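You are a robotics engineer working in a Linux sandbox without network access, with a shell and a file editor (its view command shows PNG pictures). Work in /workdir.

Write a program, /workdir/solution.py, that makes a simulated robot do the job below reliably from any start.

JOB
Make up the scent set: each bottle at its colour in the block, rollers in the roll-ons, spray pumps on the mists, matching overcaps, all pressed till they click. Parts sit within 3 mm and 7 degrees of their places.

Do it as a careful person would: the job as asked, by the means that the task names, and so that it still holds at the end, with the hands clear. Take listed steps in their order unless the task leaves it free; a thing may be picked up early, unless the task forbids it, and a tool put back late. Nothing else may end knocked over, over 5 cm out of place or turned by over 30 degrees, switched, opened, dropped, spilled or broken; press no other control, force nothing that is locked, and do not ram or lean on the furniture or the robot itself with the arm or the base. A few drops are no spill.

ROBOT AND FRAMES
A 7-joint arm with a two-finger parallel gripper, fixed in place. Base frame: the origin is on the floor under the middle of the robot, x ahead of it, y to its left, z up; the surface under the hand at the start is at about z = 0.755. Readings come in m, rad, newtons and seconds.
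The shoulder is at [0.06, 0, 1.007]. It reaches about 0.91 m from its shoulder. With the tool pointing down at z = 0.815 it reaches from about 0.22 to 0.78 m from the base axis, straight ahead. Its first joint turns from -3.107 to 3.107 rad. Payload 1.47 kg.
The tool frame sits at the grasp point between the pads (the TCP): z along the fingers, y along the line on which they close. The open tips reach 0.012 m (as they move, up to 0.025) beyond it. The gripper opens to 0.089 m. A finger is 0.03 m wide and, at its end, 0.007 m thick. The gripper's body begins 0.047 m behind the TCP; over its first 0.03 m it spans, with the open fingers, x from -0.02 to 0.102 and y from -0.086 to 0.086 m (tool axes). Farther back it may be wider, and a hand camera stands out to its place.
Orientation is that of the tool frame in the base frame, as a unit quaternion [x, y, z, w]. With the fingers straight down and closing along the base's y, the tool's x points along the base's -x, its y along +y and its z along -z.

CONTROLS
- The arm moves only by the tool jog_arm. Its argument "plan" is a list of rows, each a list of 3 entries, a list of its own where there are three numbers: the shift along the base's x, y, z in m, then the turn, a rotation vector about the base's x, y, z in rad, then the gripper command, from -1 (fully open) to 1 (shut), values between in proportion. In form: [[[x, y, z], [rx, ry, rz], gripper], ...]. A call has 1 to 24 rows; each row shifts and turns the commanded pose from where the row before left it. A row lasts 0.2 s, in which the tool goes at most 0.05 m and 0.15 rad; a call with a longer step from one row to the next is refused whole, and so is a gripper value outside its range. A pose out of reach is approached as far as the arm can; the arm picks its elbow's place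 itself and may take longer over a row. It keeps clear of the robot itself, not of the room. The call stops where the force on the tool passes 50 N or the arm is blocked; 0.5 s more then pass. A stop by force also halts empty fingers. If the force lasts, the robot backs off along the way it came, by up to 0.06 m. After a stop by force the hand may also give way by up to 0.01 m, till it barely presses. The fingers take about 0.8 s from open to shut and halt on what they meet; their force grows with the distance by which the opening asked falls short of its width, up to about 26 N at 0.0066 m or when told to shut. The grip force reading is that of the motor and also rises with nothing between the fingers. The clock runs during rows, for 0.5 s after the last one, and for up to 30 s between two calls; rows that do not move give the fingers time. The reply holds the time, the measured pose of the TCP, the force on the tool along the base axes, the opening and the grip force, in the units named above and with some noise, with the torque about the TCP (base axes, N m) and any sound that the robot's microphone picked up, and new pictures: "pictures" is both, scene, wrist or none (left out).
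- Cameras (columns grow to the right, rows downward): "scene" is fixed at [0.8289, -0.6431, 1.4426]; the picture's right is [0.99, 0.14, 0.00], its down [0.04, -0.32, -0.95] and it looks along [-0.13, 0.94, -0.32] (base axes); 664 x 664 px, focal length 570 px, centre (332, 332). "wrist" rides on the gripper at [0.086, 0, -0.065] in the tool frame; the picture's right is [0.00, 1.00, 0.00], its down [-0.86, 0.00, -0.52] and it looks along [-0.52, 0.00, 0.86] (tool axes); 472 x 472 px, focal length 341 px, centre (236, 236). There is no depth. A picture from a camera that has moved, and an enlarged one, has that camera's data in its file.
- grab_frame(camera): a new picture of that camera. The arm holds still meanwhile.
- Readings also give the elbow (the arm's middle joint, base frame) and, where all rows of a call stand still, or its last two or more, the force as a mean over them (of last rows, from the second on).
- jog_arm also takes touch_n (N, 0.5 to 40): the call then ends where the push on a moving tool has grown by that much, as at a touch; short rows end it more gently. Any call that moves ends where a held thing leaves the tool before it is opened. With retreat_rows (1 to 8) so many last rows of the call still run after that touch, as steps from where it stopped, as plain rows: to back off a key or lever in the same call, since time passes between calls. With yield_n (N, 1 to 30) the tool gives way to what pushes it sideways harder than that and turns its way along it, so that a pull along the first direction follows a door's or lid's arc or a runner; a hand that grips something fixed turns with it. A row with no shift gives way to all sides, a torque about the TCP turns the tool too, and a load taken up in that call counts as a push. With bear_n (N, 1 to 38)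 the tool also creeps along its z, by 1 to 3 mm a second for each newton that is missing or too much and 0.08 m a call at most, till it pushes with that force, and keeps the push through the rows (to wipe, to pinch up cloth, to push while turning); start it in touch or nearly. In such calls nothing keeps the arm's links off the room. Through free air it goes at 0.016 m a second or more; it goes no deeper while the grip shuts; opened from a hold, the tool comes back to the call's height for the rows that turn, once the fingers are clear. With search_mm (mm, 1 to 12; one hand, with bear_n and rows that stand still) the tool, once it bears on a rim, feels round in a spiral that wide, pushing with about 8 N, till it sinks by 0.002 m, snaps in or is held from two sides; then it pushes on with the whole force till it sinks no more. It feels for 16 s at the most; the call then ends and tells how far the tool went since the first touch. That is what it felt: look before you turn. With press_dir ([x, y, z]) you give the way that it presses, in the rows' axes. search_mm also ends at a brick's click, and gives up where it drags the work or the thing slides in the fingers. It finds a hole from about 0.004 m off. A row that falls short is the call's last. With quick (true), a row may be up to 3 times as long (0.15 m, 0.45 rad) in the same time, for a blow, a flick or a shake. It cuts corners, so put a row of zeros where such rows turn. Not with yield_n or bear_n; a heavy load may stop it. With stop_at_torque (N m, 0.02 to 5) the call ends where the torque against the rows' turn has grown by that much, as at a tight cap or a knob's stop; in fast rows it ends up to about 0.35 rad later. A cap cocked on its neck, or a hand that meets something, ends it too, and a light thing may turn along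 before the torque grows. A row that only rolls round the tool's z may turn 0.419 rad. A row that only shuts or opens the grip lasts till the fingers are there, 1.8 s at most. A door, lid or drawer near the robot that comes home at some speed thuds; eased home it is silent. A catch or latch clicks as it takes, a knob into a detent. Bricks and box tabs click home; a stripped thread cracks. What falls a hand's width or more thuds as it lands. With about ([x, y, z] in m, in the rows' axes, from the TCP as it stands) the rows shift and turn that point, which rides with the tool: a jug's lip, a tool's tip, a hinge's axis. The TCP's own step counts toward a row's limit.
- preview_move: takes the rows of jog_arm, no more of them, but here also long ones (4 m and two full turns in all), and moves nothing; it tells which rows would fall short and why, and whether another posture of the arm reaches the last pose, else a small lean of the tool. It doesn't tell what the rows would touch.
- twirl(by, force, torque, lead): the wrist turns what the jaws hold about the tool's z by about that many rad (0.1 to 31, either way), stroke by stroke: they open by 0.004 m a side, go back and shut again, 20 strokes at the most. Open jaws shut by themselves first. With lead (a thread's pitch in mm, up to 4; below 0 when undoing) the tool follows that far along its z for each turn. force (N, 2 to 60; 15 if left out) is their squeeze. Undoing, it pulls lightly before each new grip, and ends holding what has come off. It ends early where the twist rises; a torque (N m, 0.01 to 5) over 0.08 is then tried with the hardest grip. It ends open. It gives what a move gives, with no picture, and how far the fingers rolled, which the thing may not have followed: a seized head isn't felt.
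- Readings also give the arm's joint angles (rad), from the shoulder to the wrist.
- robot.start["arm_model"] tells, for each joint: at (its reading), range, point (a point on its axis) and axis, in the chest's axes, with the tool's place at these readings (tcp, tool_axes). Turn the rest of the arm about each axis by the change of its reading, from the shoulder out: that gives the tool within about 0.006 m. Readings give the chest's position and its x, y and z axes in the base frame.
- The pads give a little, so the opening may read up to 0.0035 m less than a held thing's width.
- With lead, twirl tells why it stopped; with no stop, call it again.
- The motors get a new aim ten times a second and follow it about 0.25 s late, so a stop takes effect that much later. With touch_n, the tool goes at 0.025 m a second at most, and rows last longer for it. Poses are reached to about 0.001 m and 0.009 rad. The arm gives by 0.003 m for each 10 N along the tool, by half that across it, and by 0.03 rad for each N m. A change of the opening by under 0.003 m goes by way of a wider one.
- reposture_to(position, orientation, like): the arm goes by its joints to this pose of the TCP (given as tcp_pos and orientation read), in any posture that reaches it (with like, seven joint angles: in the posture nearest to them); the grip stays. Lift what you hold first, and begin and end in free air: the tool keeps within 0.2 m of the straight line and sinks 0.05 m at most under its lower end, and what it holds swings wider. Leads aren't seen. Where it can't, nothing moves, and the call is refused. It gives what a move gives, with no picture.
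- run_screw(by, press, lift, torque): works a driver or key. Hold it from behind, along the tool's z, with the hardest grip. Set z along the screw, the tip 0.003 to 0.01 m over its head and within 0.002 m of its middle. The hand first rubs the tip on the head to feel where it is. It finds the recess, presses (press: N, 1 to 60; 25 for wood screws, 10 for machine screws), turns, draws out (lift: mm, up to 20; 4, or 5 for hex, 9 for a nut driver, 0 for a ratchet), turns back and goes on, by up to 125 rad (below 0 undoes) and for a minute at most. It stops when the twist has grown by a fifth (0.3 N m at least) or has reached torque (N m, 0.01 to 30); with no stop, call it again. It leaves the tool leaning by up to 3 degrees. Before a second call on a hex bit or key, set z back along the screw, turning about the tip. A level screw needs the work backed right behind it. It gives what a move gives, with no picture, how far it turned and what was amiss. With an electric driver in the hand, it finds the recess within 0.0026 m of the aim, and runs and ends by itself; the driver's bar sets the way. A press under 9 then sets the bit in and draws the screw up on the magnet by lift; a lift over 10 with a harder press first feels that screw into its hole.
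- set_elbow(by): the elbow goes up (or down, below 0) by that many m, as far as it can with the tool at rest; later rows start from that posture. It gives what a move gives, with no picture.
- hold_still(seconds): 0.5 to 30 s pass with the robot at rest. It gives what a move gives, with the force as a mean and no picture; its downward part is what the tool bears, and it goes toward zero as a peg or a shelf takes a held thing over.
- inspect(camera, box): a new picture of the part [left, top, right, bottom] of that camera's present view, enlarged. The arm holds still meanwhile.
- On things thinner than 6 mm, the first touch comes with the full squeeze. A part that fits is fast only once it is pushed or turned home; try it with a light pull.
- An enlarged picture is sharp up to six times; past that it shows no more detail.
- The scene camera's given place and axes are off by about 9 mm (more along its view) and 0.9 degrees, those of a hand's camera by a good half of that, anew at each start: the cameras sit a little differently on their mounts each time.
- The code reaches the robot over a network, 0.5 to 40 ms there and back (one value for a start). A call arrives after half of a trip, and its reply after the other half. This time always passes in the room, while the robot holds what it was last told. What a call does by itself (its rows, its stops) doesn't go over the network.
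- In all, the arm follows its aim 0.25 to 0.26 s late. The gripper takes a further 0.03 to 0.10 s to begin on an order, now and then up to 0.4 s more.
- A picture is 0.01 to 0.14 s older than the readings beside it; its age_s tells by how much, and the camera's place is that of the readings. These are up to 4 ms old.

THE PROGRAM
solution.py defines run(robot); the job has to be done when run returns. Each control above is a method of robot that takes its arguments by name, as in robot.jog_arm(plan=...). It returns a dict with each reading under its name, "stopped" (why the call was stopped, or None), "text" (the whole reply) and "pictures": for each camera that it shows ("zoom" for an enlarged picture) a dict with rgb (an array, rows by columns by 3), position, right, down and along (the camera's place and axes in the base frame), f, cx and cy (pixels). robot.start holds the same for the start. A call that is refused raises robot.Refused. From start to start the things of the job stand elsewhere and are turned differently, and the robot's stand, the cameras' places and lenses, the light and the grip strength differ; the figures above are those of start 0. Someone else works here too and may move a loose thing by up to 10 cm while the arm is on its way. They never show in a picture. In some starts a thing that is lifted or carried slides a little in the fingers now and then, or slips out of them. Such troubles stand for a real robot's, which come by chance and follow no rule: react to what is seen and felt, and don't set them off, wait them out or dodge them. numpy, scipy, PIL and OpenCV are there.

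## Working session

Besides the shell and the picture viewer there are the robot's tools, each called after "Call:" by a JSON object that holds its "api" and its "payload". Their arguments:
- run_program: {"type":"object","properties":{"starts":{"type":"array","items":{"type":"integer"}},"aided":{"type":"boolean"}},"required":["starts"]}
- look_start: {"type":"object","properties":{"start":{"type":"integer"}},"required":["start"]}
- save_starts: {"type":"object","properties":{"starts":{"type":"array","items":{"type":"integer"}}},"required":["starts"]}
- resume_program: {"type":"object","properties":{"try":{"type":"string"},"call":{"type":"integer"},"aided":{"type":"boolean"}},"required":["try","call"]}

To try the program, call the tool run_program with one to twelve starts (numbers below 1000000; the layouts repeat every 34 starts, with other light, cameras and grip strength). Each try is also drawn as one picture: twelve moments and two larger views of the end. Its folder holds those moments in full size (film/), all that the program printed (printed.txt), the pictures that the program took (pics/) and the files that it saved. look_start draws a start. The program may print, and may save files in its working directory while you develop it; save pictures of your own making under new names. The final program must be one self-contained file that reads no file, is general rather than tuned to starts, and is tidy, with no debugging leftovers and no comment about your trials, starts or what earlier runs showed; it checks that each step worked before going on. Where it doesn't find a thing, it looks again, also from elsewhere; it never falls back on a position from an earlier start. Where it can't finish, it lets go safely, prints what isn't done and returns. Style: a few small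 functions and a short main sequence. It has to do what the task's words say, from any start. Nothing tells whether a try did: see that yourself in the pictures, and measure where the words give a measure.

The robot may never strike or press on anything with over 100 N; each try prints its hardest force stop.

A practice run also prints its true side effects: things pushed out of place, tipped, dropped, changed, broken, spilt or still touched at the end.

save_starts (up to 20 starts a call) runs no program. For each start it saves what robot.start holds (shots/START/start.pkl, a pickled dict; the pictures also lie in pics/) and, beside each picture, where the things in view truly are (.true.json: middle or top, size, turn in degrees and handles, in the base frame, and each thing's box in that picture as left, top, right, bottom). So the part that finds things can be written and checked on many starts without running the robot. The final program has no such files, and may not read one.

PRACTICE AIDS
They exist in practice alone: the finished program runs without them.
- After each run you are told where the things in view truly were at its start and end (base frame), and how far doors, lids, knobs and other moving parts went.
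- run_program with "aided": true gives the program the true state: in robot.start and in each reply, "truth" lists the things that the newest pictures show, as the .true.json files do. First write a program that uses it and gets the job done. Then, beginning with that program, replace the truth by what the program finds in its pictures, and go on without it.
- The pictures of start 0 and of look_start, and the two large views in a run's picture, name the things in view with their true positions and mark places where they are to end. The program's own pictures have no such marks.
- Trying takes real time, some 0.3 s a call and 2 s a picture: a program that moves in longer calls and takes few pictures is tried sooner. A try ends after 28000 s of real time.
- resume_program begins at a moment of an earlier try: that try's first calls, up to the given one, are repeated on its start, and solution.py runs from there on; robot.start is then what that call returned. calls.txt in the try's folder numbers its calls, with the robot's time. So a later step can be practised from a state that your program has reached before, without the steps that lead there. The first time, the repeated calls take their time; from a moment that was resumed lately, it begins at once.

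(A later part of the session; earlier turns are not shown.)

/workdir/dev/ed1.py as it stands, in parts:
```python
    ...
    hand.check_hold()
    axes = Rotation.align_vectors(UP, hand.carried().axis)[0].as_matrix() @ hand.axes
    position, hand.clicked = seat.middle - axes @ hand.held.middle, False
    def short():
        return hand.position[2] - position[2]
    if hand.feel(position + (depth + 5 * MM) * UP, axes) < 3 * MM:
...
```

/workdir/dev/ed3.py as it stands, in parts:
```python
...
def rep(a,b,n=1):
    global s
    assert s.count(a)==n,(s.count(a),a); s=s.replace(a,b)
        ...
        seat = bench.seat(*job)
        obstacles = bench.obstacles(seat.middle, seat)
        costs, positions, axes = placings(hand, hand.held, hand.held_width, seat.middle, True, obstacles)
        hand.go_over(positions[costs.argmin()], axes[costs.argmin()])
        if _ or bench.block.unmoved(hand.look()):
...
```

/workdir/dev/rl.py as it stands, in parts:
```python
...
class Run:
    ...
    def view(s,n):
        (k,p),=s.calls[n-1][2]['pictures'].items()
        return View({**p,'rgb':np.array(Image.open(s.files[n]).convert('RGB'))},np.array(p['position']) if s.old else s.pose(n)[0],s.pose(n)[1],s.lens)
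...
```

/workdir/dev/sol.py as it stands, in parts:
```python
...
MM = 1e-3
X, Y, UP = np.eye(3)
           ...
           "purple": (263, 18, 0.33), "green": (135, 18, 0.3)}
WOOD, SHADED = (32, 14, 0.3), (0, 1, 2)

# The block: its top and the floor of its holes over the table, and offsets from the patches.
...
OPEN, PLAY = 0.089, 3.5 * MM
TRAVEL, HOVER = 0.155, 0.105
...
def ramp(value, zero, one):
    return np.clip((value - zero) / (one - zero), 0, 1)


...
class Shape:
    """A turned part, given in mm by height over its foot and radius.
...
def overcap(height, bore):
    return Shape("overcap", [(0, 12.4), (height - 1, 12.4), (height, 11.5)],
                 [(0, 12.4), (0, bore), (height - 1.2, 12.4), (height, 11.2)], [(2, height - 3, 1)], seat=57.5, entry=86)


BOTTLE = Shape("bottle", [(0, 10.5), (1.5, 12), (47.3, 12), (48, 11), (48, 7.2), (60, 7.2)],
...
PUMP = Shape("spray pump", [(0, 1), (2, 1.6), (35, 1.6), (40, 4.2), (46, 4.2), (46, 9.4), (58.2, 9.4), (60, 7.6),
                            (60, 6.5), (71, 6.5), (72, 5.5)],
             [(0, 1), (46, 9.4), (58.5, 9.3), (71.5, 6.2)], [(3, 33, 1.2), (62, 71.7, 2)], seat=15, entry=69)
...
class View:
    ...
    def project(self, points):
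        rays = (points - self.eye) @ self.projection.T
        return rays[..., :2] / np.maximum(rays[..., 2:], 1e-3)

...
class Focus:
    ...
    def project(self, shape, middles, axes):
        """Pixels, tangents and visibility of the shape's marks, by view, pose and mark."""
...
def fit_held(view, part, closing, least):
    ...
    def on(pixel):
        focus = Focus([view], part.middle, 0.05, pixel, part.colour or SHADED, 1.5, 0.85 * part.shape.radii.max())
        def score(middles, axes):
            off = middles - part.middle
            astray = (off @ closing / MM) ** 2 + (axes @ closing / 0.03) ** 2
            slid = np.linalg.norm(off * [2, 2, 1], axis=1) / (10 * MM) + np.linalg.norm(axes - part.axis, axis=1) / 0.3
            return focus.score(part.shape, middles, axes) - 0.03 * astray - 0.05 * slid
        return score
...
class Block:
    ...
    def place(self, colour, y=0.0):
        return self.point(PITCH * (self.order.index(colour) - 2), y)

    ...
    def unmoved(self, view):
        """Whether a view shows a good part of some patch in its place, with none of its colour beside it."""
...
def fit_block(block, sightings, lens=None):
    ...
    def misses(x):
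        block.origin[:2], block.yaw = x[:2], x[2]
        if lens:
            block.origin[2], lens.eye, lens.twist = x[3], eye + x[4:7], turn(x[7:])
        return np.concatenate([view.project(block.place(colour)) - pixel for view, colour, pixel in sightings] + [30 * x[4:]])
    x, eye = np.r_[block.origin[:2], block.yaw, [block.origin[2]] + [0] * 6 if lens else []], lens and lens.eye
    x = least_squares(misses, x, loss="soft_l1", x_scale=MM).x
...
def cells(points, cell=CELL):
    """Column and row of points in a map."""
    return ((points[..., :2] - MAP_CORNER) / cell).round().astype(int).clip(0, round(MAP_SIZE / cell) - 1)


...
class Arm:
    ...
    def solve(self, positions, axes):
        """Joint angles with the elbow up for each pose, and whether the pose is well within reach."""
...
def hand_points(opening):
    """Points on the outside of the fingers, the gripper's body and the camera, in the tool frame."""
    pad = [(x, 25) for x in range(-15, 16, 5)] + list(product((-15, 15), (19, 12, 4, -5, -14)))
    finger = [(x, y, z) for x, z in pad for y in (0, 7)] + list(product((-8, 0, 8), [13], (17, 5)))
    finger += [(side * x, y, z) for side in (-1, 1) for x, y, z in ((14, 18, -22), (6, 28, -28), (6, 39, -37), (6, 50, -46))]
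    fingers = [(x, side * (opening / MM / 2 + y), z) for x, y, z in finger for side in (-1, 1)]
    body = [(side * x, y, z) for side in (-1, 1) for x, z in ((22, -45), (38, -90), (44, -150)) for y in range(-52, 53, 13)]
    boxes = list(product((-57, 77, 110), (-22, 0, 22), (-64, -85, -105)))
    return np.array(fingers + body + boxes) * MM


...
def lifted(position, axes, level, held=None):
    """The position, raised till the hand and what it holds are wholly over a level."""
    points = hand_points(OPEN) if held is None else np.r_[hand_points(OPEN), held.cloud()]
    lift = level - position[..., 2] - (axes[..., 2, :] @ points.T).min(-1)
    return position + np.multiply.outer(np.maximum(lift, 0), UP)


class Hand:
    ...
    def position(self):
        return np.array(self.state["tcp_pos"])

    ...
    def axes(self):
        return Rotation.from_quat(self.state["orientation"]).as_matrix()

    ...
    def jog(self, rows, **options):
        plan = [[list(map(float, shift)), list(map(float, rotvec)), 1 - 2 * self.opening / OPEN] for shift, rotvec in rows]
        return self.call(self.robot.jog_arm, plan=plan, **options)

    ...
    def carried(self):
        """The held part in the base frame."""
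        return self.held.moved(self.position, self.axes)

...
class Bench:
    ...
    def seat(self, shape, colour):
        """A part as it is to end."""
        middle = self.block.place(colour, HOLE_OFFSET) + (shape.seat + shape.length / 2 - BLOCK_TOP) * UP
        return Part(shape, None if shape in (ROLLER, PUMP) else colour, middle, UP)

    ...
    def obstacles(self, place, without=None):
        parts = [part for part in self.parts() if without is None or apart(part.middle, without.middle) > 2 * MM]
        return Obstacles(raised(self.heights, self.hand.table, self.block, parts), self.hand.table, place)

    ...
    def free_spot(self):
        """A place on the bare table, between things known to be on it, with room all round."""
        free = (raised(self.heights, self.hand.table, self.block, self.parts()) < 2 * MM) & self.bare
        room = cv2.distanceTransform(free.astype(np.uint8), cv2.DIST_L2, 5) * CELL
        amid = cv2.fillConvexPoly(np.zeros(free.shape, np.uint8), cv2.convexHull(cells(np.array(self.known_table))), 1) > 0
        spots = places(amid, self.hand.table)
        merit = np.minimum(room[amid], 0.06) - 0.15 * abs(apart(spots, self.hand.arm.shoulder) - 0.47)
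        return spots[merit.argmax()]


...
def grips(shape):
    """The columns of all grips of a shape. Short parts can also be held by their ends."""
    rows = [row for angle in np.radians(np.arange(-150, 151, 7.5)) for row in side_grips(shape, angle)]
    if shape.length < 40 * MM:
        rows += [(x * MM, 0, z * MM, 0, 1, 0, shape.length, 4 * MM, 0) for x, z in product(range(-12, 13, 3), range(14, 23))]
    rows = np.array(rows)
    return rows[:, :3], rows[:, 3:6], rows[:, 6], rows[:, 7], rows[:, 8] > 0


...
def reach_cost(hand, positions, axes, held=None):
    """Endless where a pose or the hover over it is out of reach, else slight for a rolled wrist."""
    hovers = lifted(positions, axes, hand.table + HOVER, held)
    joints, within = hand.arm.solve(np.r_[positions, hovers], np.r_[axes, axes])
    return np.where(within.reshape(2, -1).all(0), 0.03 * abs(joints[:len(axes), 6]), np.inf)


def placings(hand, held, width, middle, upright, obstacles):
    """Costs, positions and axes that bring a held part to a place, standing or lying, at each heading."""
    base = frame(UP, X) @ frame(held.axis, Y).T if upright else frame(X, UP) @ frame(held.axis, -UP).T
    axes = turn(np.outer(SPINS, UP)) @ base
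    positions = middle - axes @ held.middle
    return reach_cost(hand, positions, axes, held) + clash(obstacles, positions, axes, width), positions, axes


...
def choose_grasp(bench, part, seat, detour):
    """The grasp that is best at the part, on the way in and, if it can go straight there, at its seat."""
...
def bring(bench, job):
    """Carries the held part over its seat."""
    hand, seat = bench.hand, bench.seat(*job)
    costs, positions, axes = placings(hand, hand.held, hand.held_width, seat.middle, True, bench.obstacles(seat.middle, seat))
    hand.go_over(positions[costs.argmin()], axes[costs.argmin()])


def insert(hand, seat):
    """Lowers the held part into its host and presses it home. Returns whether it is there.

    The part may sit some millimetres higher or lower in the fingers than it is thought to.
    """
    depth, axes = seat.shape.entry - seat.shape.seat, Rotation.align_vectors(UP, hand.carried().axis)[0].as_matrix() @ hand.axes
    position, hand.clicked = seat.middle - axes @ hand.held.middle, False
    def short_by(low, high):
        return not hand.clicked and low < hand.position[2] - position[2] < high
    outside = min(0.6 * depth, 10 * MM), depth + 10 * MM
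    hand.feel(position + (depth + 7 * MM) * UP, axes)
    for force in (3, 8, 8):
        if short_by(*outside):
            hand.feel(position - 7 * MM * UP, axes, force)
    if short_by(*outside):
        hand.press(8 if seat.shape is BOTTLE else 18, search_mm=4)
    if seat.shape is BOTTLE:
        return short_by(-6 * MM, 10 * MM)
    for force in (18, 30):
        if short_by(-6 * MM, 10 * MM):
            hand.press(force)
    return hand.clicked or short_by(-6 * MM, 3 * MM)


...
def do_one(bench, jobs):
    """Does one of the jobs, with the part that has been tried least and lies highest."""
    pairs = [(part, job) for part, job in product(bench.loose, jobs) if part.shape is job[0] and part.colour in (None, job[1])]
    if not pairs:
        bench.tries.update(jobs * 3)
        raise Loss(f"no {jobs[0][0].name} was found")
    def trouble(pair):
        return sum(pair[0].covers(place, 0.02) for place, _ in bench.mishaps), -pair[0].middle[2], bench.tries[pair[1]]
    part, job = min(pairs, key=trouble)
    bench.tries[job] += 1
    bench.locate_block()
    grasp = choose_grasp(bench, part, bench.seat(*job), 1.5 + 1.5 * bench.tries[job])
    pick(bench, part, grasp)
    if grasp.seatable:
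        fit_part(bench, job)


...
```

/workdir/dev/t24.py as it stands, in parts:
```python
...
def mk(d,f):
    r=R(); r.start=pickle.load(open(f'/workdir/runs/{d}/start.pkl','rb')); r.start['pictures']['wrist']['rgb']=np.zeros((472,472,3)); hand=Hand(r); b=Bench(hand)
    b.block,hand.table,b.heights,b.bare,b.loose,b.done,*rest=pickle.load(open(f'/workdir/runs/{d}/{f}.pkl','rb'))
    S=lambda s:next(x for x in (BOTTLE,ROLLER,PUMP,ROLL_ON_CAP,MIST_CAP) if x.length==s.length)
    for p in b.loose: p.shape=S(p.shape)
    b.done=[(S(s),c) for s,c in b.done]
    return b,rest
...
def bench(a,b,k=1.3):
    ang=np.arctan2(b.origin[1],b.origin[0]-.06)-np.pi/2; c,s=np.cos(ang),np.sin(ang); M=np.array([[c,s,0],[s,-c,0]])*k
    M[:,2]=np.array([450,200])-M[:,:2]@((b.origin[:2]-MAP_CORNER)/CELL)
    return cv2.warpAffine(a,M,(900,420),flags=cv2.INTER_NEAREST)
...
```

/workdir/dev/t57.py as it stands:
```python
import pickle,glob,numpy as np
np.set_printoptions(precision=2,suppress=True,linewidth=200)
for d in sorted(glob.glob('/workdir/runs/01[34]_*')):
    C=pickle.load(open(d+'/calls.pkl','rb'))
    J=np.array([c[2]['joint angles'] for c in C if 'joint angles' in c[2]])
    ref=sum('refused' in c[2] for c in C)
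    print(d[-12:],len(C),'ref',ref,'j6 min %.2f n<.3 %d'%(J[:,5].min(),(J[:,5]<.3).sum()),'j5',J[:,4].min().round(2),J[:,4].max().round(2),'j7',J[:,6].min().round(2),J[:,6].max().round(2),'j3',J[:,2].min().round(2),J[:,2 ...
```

```bash
cd /workdir/dev; sed -i "s/, 'clock %.0f'%C\[-1\]\[2\]\['clock'\])/)/" t57.py; OMP_NUM_THREADS=1 python t57.py; grep -h GRASP ../runs/01[34]_*/log.txt | sed 's/.*tilt \([0-9]*\).*/\1/' | sort -n | uniq -c
```

```text
/013_start70 701 ref 0 j6 min -0.77 n<.3 23 j5 -1.0 2.6 j7 -2.63 2.45 j3 -0.24 2.07
/013_start75 748 ref 0 j6 min 0.15 n<.3 20 j5 -0.1 2.5 j7 -2.73 1.88 j3 -0.22 0.15
/013_start77 686 ref 0 j6 min 0.10 n<.3 5 j5 -2.37 2.02 j7 -2.67 2.43 j3 -0.19 0.32
/013_start78 995 ref 0 j6 min -0.61 n<.3 19 j5 -1.0 0.89 j7 -2.36 2.45 j3 -2.08 0.26
/013_start79 599 ref 0 j6 min 0.01 n<.3 14 j5 -2.06 2.8 j7 -2.9 2.57 j3 -0.2 0.14
/013_start81 968 ref 2 j6 min -1.01 n<.3 28 j5 -0.87 2.03 j7 -2.68 2.71 j3 -0.52 0.22
/013_start83 735 ref 0 j6 min -0.72 n<.3 10 j5 -0.89 1.61 j7 -2.81 2.74 j3 -1.04 0.22
/013_start85 665 ref 0 j6 min 0.38 n<.3 0 j5 -1.37 0.96 j7 -2.61 2.61 j3 -0.12 0.19
/013_start86 677 ref 0 j6 min 0.09 n<.3 4 j5 -0.67 1.43 j7 -2.68 2.63 j3 -0.35 0.18
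/013_start87 648 ref 0 j6 min 0.36 n<.3 0 j5 -1.8 0.61 j7 -2.54 2.37 j3 -0.09 0.53
/013_start88 752 ref 0 j6 min 0.38 n<.3 0 j5 -1.18 0.74 j7 -2.58 2.66 j3 -0.18 0.26
/013_start89 874 ref 1 j6 min -0.29 n<.3 14 j5 -2.5 1.17 j7 -2.58 2.82 j3 -0.74 0.21
014_start100 740 ref 0 j6 min 0.36 n<.3 0 j5 -1.86 0.62 j7 -2.76 2.63 j3 -0.23 0.53
014_start101 714 ref 0 j6 min -0.87 n<.3 16 j5 -1.76 1.86 j7 -2.75 2.26 j3 -0.63 0.48
/014_start68 1179 ref 0 j6 min 0.37 n<.3 0 j5 -0.1 0.2 j7 -2.31 2.31 j3 -0.31 0.17
/014_start69 708 ref 2 j6 min -1.67 n<.3 29 j5 -0.91 2.77 j7 -2.78 1.87 j3 -0.91 2.04
/014_start90 686 ref 0 j6 min -0.68 n<.3 19 j5 -1.92 2.16 j7 -2.7 1.97 j3 -1.96 0.71
/014_start91 694 ref 0 j6 min -0.58 n<.3 16 j5 -2.23 0.83 j7 -2.47 1.87 j3 -0.38 2.12
/014_start92 772 ref 0 j6 min 0.21 n<.3 1 j5 -2.61 0.22 j7 -2.31 2.55 j3 -0.21 0.54
/014_start93 836 ref 0 j6 min -0.92 n<.3 34 j5 -0.96 2.49 j7 -2.69 2.26 j3 -1.88 0.54
/014_start96 852 ref 0 j6 min 0.34 n<.3 0 j5 -2.37 1.47 j7 -2.6 2.49 j3 -0.47 0.63
/014_start97 673 ref 0 j6 min -0.04 n<.3 12 j5 -1.66 0.13 j7 -1.86 2.65 j3 -0.49 0.48
/014_start98 770 ref 0 j6 min 0.11 n<.3 16 j5 -0.23 2.4 j7 -2.64 1.88 j3 -0.34 0.54
/014_start99 642 ref 0 j6 min 0.07 n<.3 14 j5 -2.6 0.56 j7 -1.86 2.65 j3 -0.46 0.48
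    276 0
      6 1
      1 2
      3 7
     16 8
      1 10
      1 14
     13 15
      1 16
      2 17
      4 23
      3 29
      2 30
      1 32
      3 33
      2 36
      6 37
      1 38
      2 40
      1 43
      5 44
      4 45
      4 46
      3 47
      1 48
      3 51
      6 52
      2 53
      3 54
      5 59
     14 60
      1 61
```

```bash
cd /workdir/dev; cat t51.py; sed -n 1,30p ed3.py; cat t24.py | head -30
```

```text
"""kinematic fake robot: smoke test of a whole cycle"""
from t24 import *
import sol
class Fake:
    class Refused(Exception): pass
    def __init__(s,b): s.st=dict(b.hand.state); s.arm=b.hand.arm; s.n=0; s.w=None; s.t=0
    def put(s,p,A):
        s.st=dict(s.st,tcp_pos=p,orientation=Rotation.from_matrix(A).as_quat(),stopped=None,heard='snap'); s.st['joint angles']=s.arm.solve(p[None],A[None])[0][0]; return s.st
    def jog_arm(s,plan,**k):
        assert 1<=len(plan)<=24; p=np.array(s.st['tcp_pos']); A=Rotation.from_quat(s.st['orientation']).as_matrix()
        for d,r,g in plan:
            assert np.linalg.norm(d)<.05 and np.linalg.norm(r)<.15,(d,r); p=p+d; A=turn(np.array(r))@A
        s.t+=.2*len(plan)+.5; s.st['gripper_width']=max((1-g)/2*.089,s.w); return s.put(p,A)
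    def reposture_to(s,position,orientation,like): return s.put(np.array(position),Rotation.from_quat(orientation).as_matrix())
    def hold_still(s,seconds): return s.st
b,_=mk('013_start87','survey%d'%Run('013_start87').surveys[0]); f=Fake(b); h=b.hand; h.robot=f; b.known_table=[*b.block.outline(.04),*(p.middle for p in b.loose)]
h.close_up=h.look=lambda *a:None; sol.fit_in_place=lambda *a:1; sol.fit_held=lambda v,p,*a:p; b.locate_block=lambda:None; Block.unmoved=lambda *a:True
for p in list(b.loose):
    job=(p.shape,p.colour or ('blue' if p.shape is PUMP else 'pink')); g=choose_grasp(b,p,b.seat(*job),3); f.w=g.width-.0005; pick(b,p,g); f.t=0
    if g.seatable: bring(b,job); t=f.t; r=insert(h,b.seat(*job)); print(p.shape.name,'carry %.1fs'%t,r,(h.carried().middle-b.seat(*job).middle)*1e3); h.let_go(h.held_width)
    else: sol.measure_again=lambda *a:0; h.feel=lambda *a:False; lay_down(b); del h.feel; print('laid',f.t)
s=open('sol.py').read()
def rep(a,b,n=1):
    global s
    assert s.count(a)==n,(s.count(a),a); s=s.replace(a,b)
def between(a,b,new):
    global s
    i=s.index(a); j=s.index(b,i); s=s[:i]+new+s[j:]
# in-hand look
rep('''def fit_held(view, part, closing):
    """Where a part is between pads that close along the given direction: as given, unless it has clearly slid."""''',
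'''def fit_held(view, part, closing, least):
    """Where a part is between pads that close along a direction: as given, unless it is seen to have slid that far."""''')
rep('''    way = np.linalg.norm(middles[0] - part.middle) + np.linalg.norm(axes[0] - part.axis) * part.shape.length / 2
    if scores[0] < unmoved[0] + 0.09 or way < 6 * MM:
''','''    sight, swung = unit(part.middle - view.eye), (axes[0] - part.axis) * part.shape.length / 2
    way = sum(np.linalg.norm(np.cross(shift, sight)) for shift in (middles[0] - part.middle, swung))
    if scores[0] < unmoved[0] + 15 * least or way < least:
''')
between('''    def check_hold(self):''','''    def sees(''','''    def check_hold(self, least):
        """Looks whether a part that is held by its sides has slid so far since the grip, and takes its new place."""
        self.held = self.gripped
        if abs(self.held.axis[1]) < 0.5:
            part = fit_held(self.close_up(self.carried().middle, 0.05), self.carried(), self.axes[:, 1], least)
            self.held = part.seen_from(self.position, self.axes)

''')
rep('''        self.opening, self.held, self.held_width, self.clicked = OPEN, None, 0.0, False
''','''        self.opening, self.held, self.gripped, self.held_width, self.clicked = OPEN, None, None, 0.0, False
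''')
rep('''        self.held, self.held_width = replace(held, middle=held.middle * (X + UP), axis=axis), self.state["gripper_width"]
from rl import *
from relief import hcol
class R: pass
def mk(d,f):
    r=R(); r.start=pickle.load(open(f'/workdir/runs/{d}/start.pkl','rb')); r.start['pictures']['wrist']['rgb']=np.zeros((472,472,3)); hand=Hand(r); b=Bench(hand)
    b.block,hand.table,b.heights,b.bare,b.loose,b.done,*rest=pickle.load(open(f'/workdir/runs/{d}/{f}.pkl','rb'))
    S=lambda s:next(x for x in (BOTTLE,ROLLER,PUMP,ROLL_ON_CAP,MIST_CAP) if x.length==s.length)
    for p in b.loose: p.shape=S(p.shape)
    b.done=[(S(s),c) for s,c in b.done]
    return b,rest
def gd(p,r):
    c,pos,ax,w,d=r.cost,r.position,r.axes,r.width,r.seatable; h=p.seen_from(pos,ax)
    return ('cost %.2f'%c,'direct' if d else 'RESTAGE','w',round(w*1e3),'tilt %.0f'%np.degrees(np.arccos(-ax[2,2].clip(-1,1))),'roll %.0f'%np.degrees(np.arcsin(ax[2,1])),'a %.0f'%np.degrees(np.arctan2(h.axis[0],-h.axis[2])),h.middle*1e3)
def bench(a,b,k=1.3):
    ang=np.arctan2(b.origin[1],b.origin[0]-.06)-np.pi/2; c,s=np.cos(ang),np.sin(ang); M=np.array([[c,s,0],[s,-c,0]])*k
    M[:,2]=np.array([450,200])-M[:,:2]@((b.origin[:2]-MAP_CORNER)/CELL)
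    return cv2.warpAffine(a,M,(900,420),flags=cv2.INTER_NEAREST)
def hm(b):
    H=raised(b.heights,b.hand.table,b.block,b.parts()); im=hcol(H,H>0); im[(H==0)&b.bare]=(90,90,90); return bench(im,b.block)
if __name__=='__main__':
    b,_=mk('011_start27','survey365'); p=[p for p in b.loose if p.shape is BOTTLE][0]
    p.middle=np.array([.2515,.3675,.7675]); o=b.hand.arm.outward(p.middle)
    for a in range(0,360,45):
        p.axis=turn(np.radians(a)*UP)@o
        print(a,*gd(p,choose_grasp(b,p,b.seat(BOTTLE,'blue'),9)))
    montage([hm(b),hm(mk('011_start27','survey195')[0]),hm(mk('011_start1','survey345')[0]),hm(mk('011_start1','survey1944')[0])],2)
```

```bash
cd /workdir/dev; cat > t58.py <<'E'
"""effect of a straight-wrist penalty on the grasp choice"""
from t24 import *
import sol,glob,os
old=sol.reach_cost
def new(hand, positions, axes, held=None):
    hovers = lifted(positions, axes, hand.table + HOVER, held)
    joints, within = hand.arm.solve(np.r_[positions, hovers], np.r_[axes, axes])
    straight = ramp(joints[:, 5].reshape(2, -1).min(0), 0.4, 0.1)
    return np.where(within.reshape(2, -1).all(0), 0.03 * abs(joints[:len(axes), 6]) + PEN * straight, np.inf)
PEN=0.6
np.set_printoptions(precision=2,suppress=True,linewidth=200)
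for d in sorted(glob.glob('/workdir/runs/01[34]_*')):
    d=os.path.basename(d); b,_=mk(d,'survey%d'%Run(d).surveys[0])
    for p in b.loose:
        if abs(p.axis[2])>.95 and p.shape is not PUMP: continue
        job=(p.shape,p.colour or ('blue' if p.shape is PUMP else 'pink'))
        out=[]
        for f in (old,new):
            sol.reach_cost=f; g=choose_grasp(b,p,b.seat(*job),3); j=b.hand.arm.solve(g.position[None],g.axes[None])[0][0]
            out.append('%.2f %s t%.0f j5 %.1f j6 %.2f'%(g.cost,'D' if g.seatable else 'R',np.degrees(np.arccos(-g.axes[2,2].clip(-1,1))),j[4],j[5]))
            if f is old and j[5]>.4: break
        if len(out)>1: print(d[-3:],p.shape.name[:6],(p.middle*1e3).round(),' | '.join(out),flush=True)
E
OMP_NUM_THREADS=1 timeout 550 python t58.py
```

```text
t89 spray  [648.  44. 764.] 1.93 D t60 j5 0.5 j6 -0.84 | 2.61 D t47 j5 -1.8 j6 0.42
t68 spray  [622.  82. 766.] 2.35 D t55 j5 -0.4 j6 -0.91 | 2.70 D t50 j5 2.1 j6 0.49
t69 spray  [467. 176. 773.] 5.71 R t17 j5 0.6 j6 0.33 | 5.90 R t21 j5 0.8 j6 0.49
t91 spray  [592. 116. 764.] 5.06 R t16 j5 0.1 j6 0.27 | 5.22 R t8 j5 0.1 j6 0.89
t92 spray  [601. 202. 773.] 3.70 R t15 j5 0.2 j6 0.38 | 3.75 R t17 j5 0.3 j6 0.51
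t93 spray  [539. 150. 774.] 2.59 D t45 j5 2.5 j6 0.36 | 2.97 D t54 j5 2.2 j6 0.65
t98 spray  [554.  12. 764.] 2.35 D t45 j5 2.4 j6 0.39 | 2.64 D t54 j5 2.2 j6 0.67
t99 spray  [696.  64. 764.] 2.29 D t45 j5 -1.4 j6 0.06 | 2.41 D t52 j5 -1.9 j6 0.43
```

```bash
cd /workdir/dev; cp sol.py sol_v5.py; cat > ed7.py <<'E'
exec(open('ed3.py').read().split('# in-hand look')[0])
rep('''WOOD, SHADED = (32, 14, 0.3), (0, 1, 2)
''','''# The same for wood, and a colour that matches nothing: a white part in the hand's shadow is fitted by edges alone.
WOOD, NO_COLOUR = (32, 14, 0.3), (0, 1, 2)
''')
rep('part.colour or SHADED','part.colour or NO_COLOUR')
rep('''    if scores[0] < unmoved[0] + 15 * least or way < least:
''','''    if way < least or scores[0] - unmoved[0] < 0.015 * least / MM:
''')
rep('''    depth, axes = seat.shape.entry - seat.shape.seat, Rotation.align_vectors(UP, hand.carried().axis)[0].as_matrix() @ hand.axes
    position, hand.clicked = seat.middle - axes @ hand.held.middle, False
''','''    axes = Rotation.align_vectors(UP, hand.carried().axis)[0].as_matrix() @ hand.axes
    position, depth = seat.middle - axes @ hand.held.middle, seat.shape.entry - seat.shape.seat
    hand.clicked = False
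''')
rep('''    """Endless where a pose or the hover over it is out of reach, else slight for a rolled wrist."""
''','''    """Endless where a pose or the hover over it is out of reach, else a little for a rolled or straight wrist."""
''')
rep('''    return np.where(within.reshape(2, -1).all(0), 0.03 * abs(joints[:len(axes), 6]), np.inf)
''','''    costs = np.where(within, 0.03 * abs(joints[:, 6]) + 0.6 * ramp(joints[:, 5], 0.35, 0.05), np.inf)
    return costs.reshape(2, -1).max(0)
''')
open('sol.py','w').write(s)
E
python ed7.py; OMP_NUM_THREADS=1 python t51.py | tail -20
python - <<'E'
import ast,re
s=open('/workdir/dev/sol.py').read(); t=ast.parse(s)
names=set()
for n in ast.walk(t):
    if isinstance(n,(ast.FunctionDef,ast.ClassDef)): names.add(n.name)
for n in t.body:
    if isinstance(n,ast.Assign):
        for x in ast.walk(n.targets[0]):
            if isinstance(x,ast.Name): names.add(x.id)
print([n for n in names if len(re.findall(r'\b'+n+r'\b',s))<2])
print([(i+1,len(l)) for i,l in enumerate(s.split('\n')) if len(l)>120])
E
```

```text
overcap carry 6.1s True [ 0.   0.  35.5]
bottle carry 6.9s False [ 0.   0.  25.5]
overcap carry 3.9s True [ 0.   0.  35.5]
bottle carry 4.3s False [ 0.   0.  25.5]
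overcap carry 5.5s True [ 0.   0.  35.5]
bottle carry 9.2s False [ 0.   0.  25.5]
overcap carry 5.1s True [ 0.   0.  35.5]
bottle carry 4.1s False [ 0.   0.  25.5]
overcap carry 5.7s True [ 0.   0.  35.5]
bottle carry 5.3s False [ 0.   0.  25.5]
roller carry 4.7s True [ 0.   0.  14.3]
roller carry 5.7s True [ 0.   0.  14.3]
spray pump carry 11.6s True [ 0.  0. 61.]
roller carry 4.3s True [ 0.   0.  14.3]
spray pump carry 4.9s True [ 0.  0. 61.]
['run']
[(165, 121), (515, 126), (698, 125), (700, 124), (747, 123), (1058, 123), (1097, 125), (1258, 126), (1310, 127)]
```

```bash
cd /workdir/dev; cat > ed8.py <<'E'
exec(open('ed3.py').read().split('# in-hand look')[0])
rep('''    return Shape("overcap", [(0, 12.4), (height - 1, 12.4), (height, 11.5)],
                 [(0, 12.4), (0, bore), (height - 1.2, 12.4), (height, 11.2)], [(2, height - 3, 1)], seat=57.5, entry=86)
''','''    return Shape("overcap", [(0, 12.4), (height - 1, 12.4), (height, 11.5)],
                 [(0, 12.4), (0, bore), (height - 1.2, 12.4), (height, 11.2)],
                 [(2, height - 3, 1)], seat=57.5, entry=86)
''')
rep('''        return np.concatenate([view.project(block.place(colour)) - pixel for view, colour, pixel in sightings] + [30 * x[4:]])
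''','''        offsets = [view.project(block.place(colour)) - pixel for view, colour, pixel in sightings]
        return np.concatenate([*offsets, 30 * x[4:]])
''')
rep('''    finger += [(side * x, y, z) for side in (-1, 1) for x, y, z in ((14, 18, -22), (6, 28, -28), (6, 39, -37), (6, 50, -46))]
''','''    links, housing = ((14, 18, -22), (6, 28, -28), (6, 39, -37), (6, 50, -46)), ((22, -45), (38, -90), (44, -150))
    finger += [(side * x, y, z) for side in (-1, 1) for x, y, z in links]
''')
rep('''    body = [(side * x, y, z) for side in (-1, 1) for x, z in ((22, -45), (38, -90), (44, -150)) for y in range(-52, 53, 13)]
''','''    body = [(side * x, y, z) for side in (-1, 1) for x, z in housing for y in range(-52, 53, 13)]
''')
rep('''        plan = [[list(map(float, shift)), list(map(float, rotvec)), 1 - 2 * self.opening / OPEN] for shift, rotvec in rows]
''','''        plan = [[shift.tolist(), rotvec.tolist(), float(1 - 2 * self.opening / OPEN)] for shift, rotvec in rows]
''')
rep('''        amid = cv2.fillConvexPoly(np.zeros(free.shape, np.uint8), cv2.convexHull(cells(np.array(self.known_table))), 1) > 0
''','''        hull = cv2.convexHull(cells(np.array(self.known_table)))
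        amid = cv2.fillConvexPoly(np.zeros(free.shape, np.uint8), hull, 1) > 0
''')
rep('''        rows += [(x * MM, 0, z * MM, 0, 1, 0, shape.length, 4 * MM, 0) for x, z in product(range(-12, 13, 3), range(14, 23))]
''','''        for x, z in product(range(-12, 13, 3), range(14, 23)):
            rows.append((x * MM, 0, z * MM, 0, 1, 0, shape.length, 4 * MM, 0))
''')
rep('''    costs, positions, axes = placings(hand, hand.held, hand.held_width, seat.middle, True, bench.obstacles(seat.middle, seat))
''','''    obstacles = bench.obstacles(seat.middle, seat)
    costs, positions, axes = placings(hand, hand.held, hand.held_width, seat.middle, True, obstacles)
''')
rep('''    pairs = [(part, job) for part, job in product(bench.loose, jobs) if part.shape is job[0] and part.colour in (None, job[1])]
''','''    pairs = [(part, job) for part, job in product(bench.loose, jobs)
             if part.shape is job[0] and part.colour in (None, job[1])]
''')
open('sol.py','w').write(s)
E
python ed8.py; OMP_NUM_THREADS=1 python t51.py | tail -4; awk 'length>120{print NR": "$0}' sol.py; cat ../solution.py
```

```text
roller carry 5.7s True [ 0.   0.  14.3]
spray pump carry 11.6s True [ 0.  0. 61.]
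roller carry 4.3s True [ 0.   0.  14.3]
spray pump carry 4.9s True [ 0.  0. 61.]
import sys; sys.path.insert(0,'/workdir/dev')
from wrap import run
```

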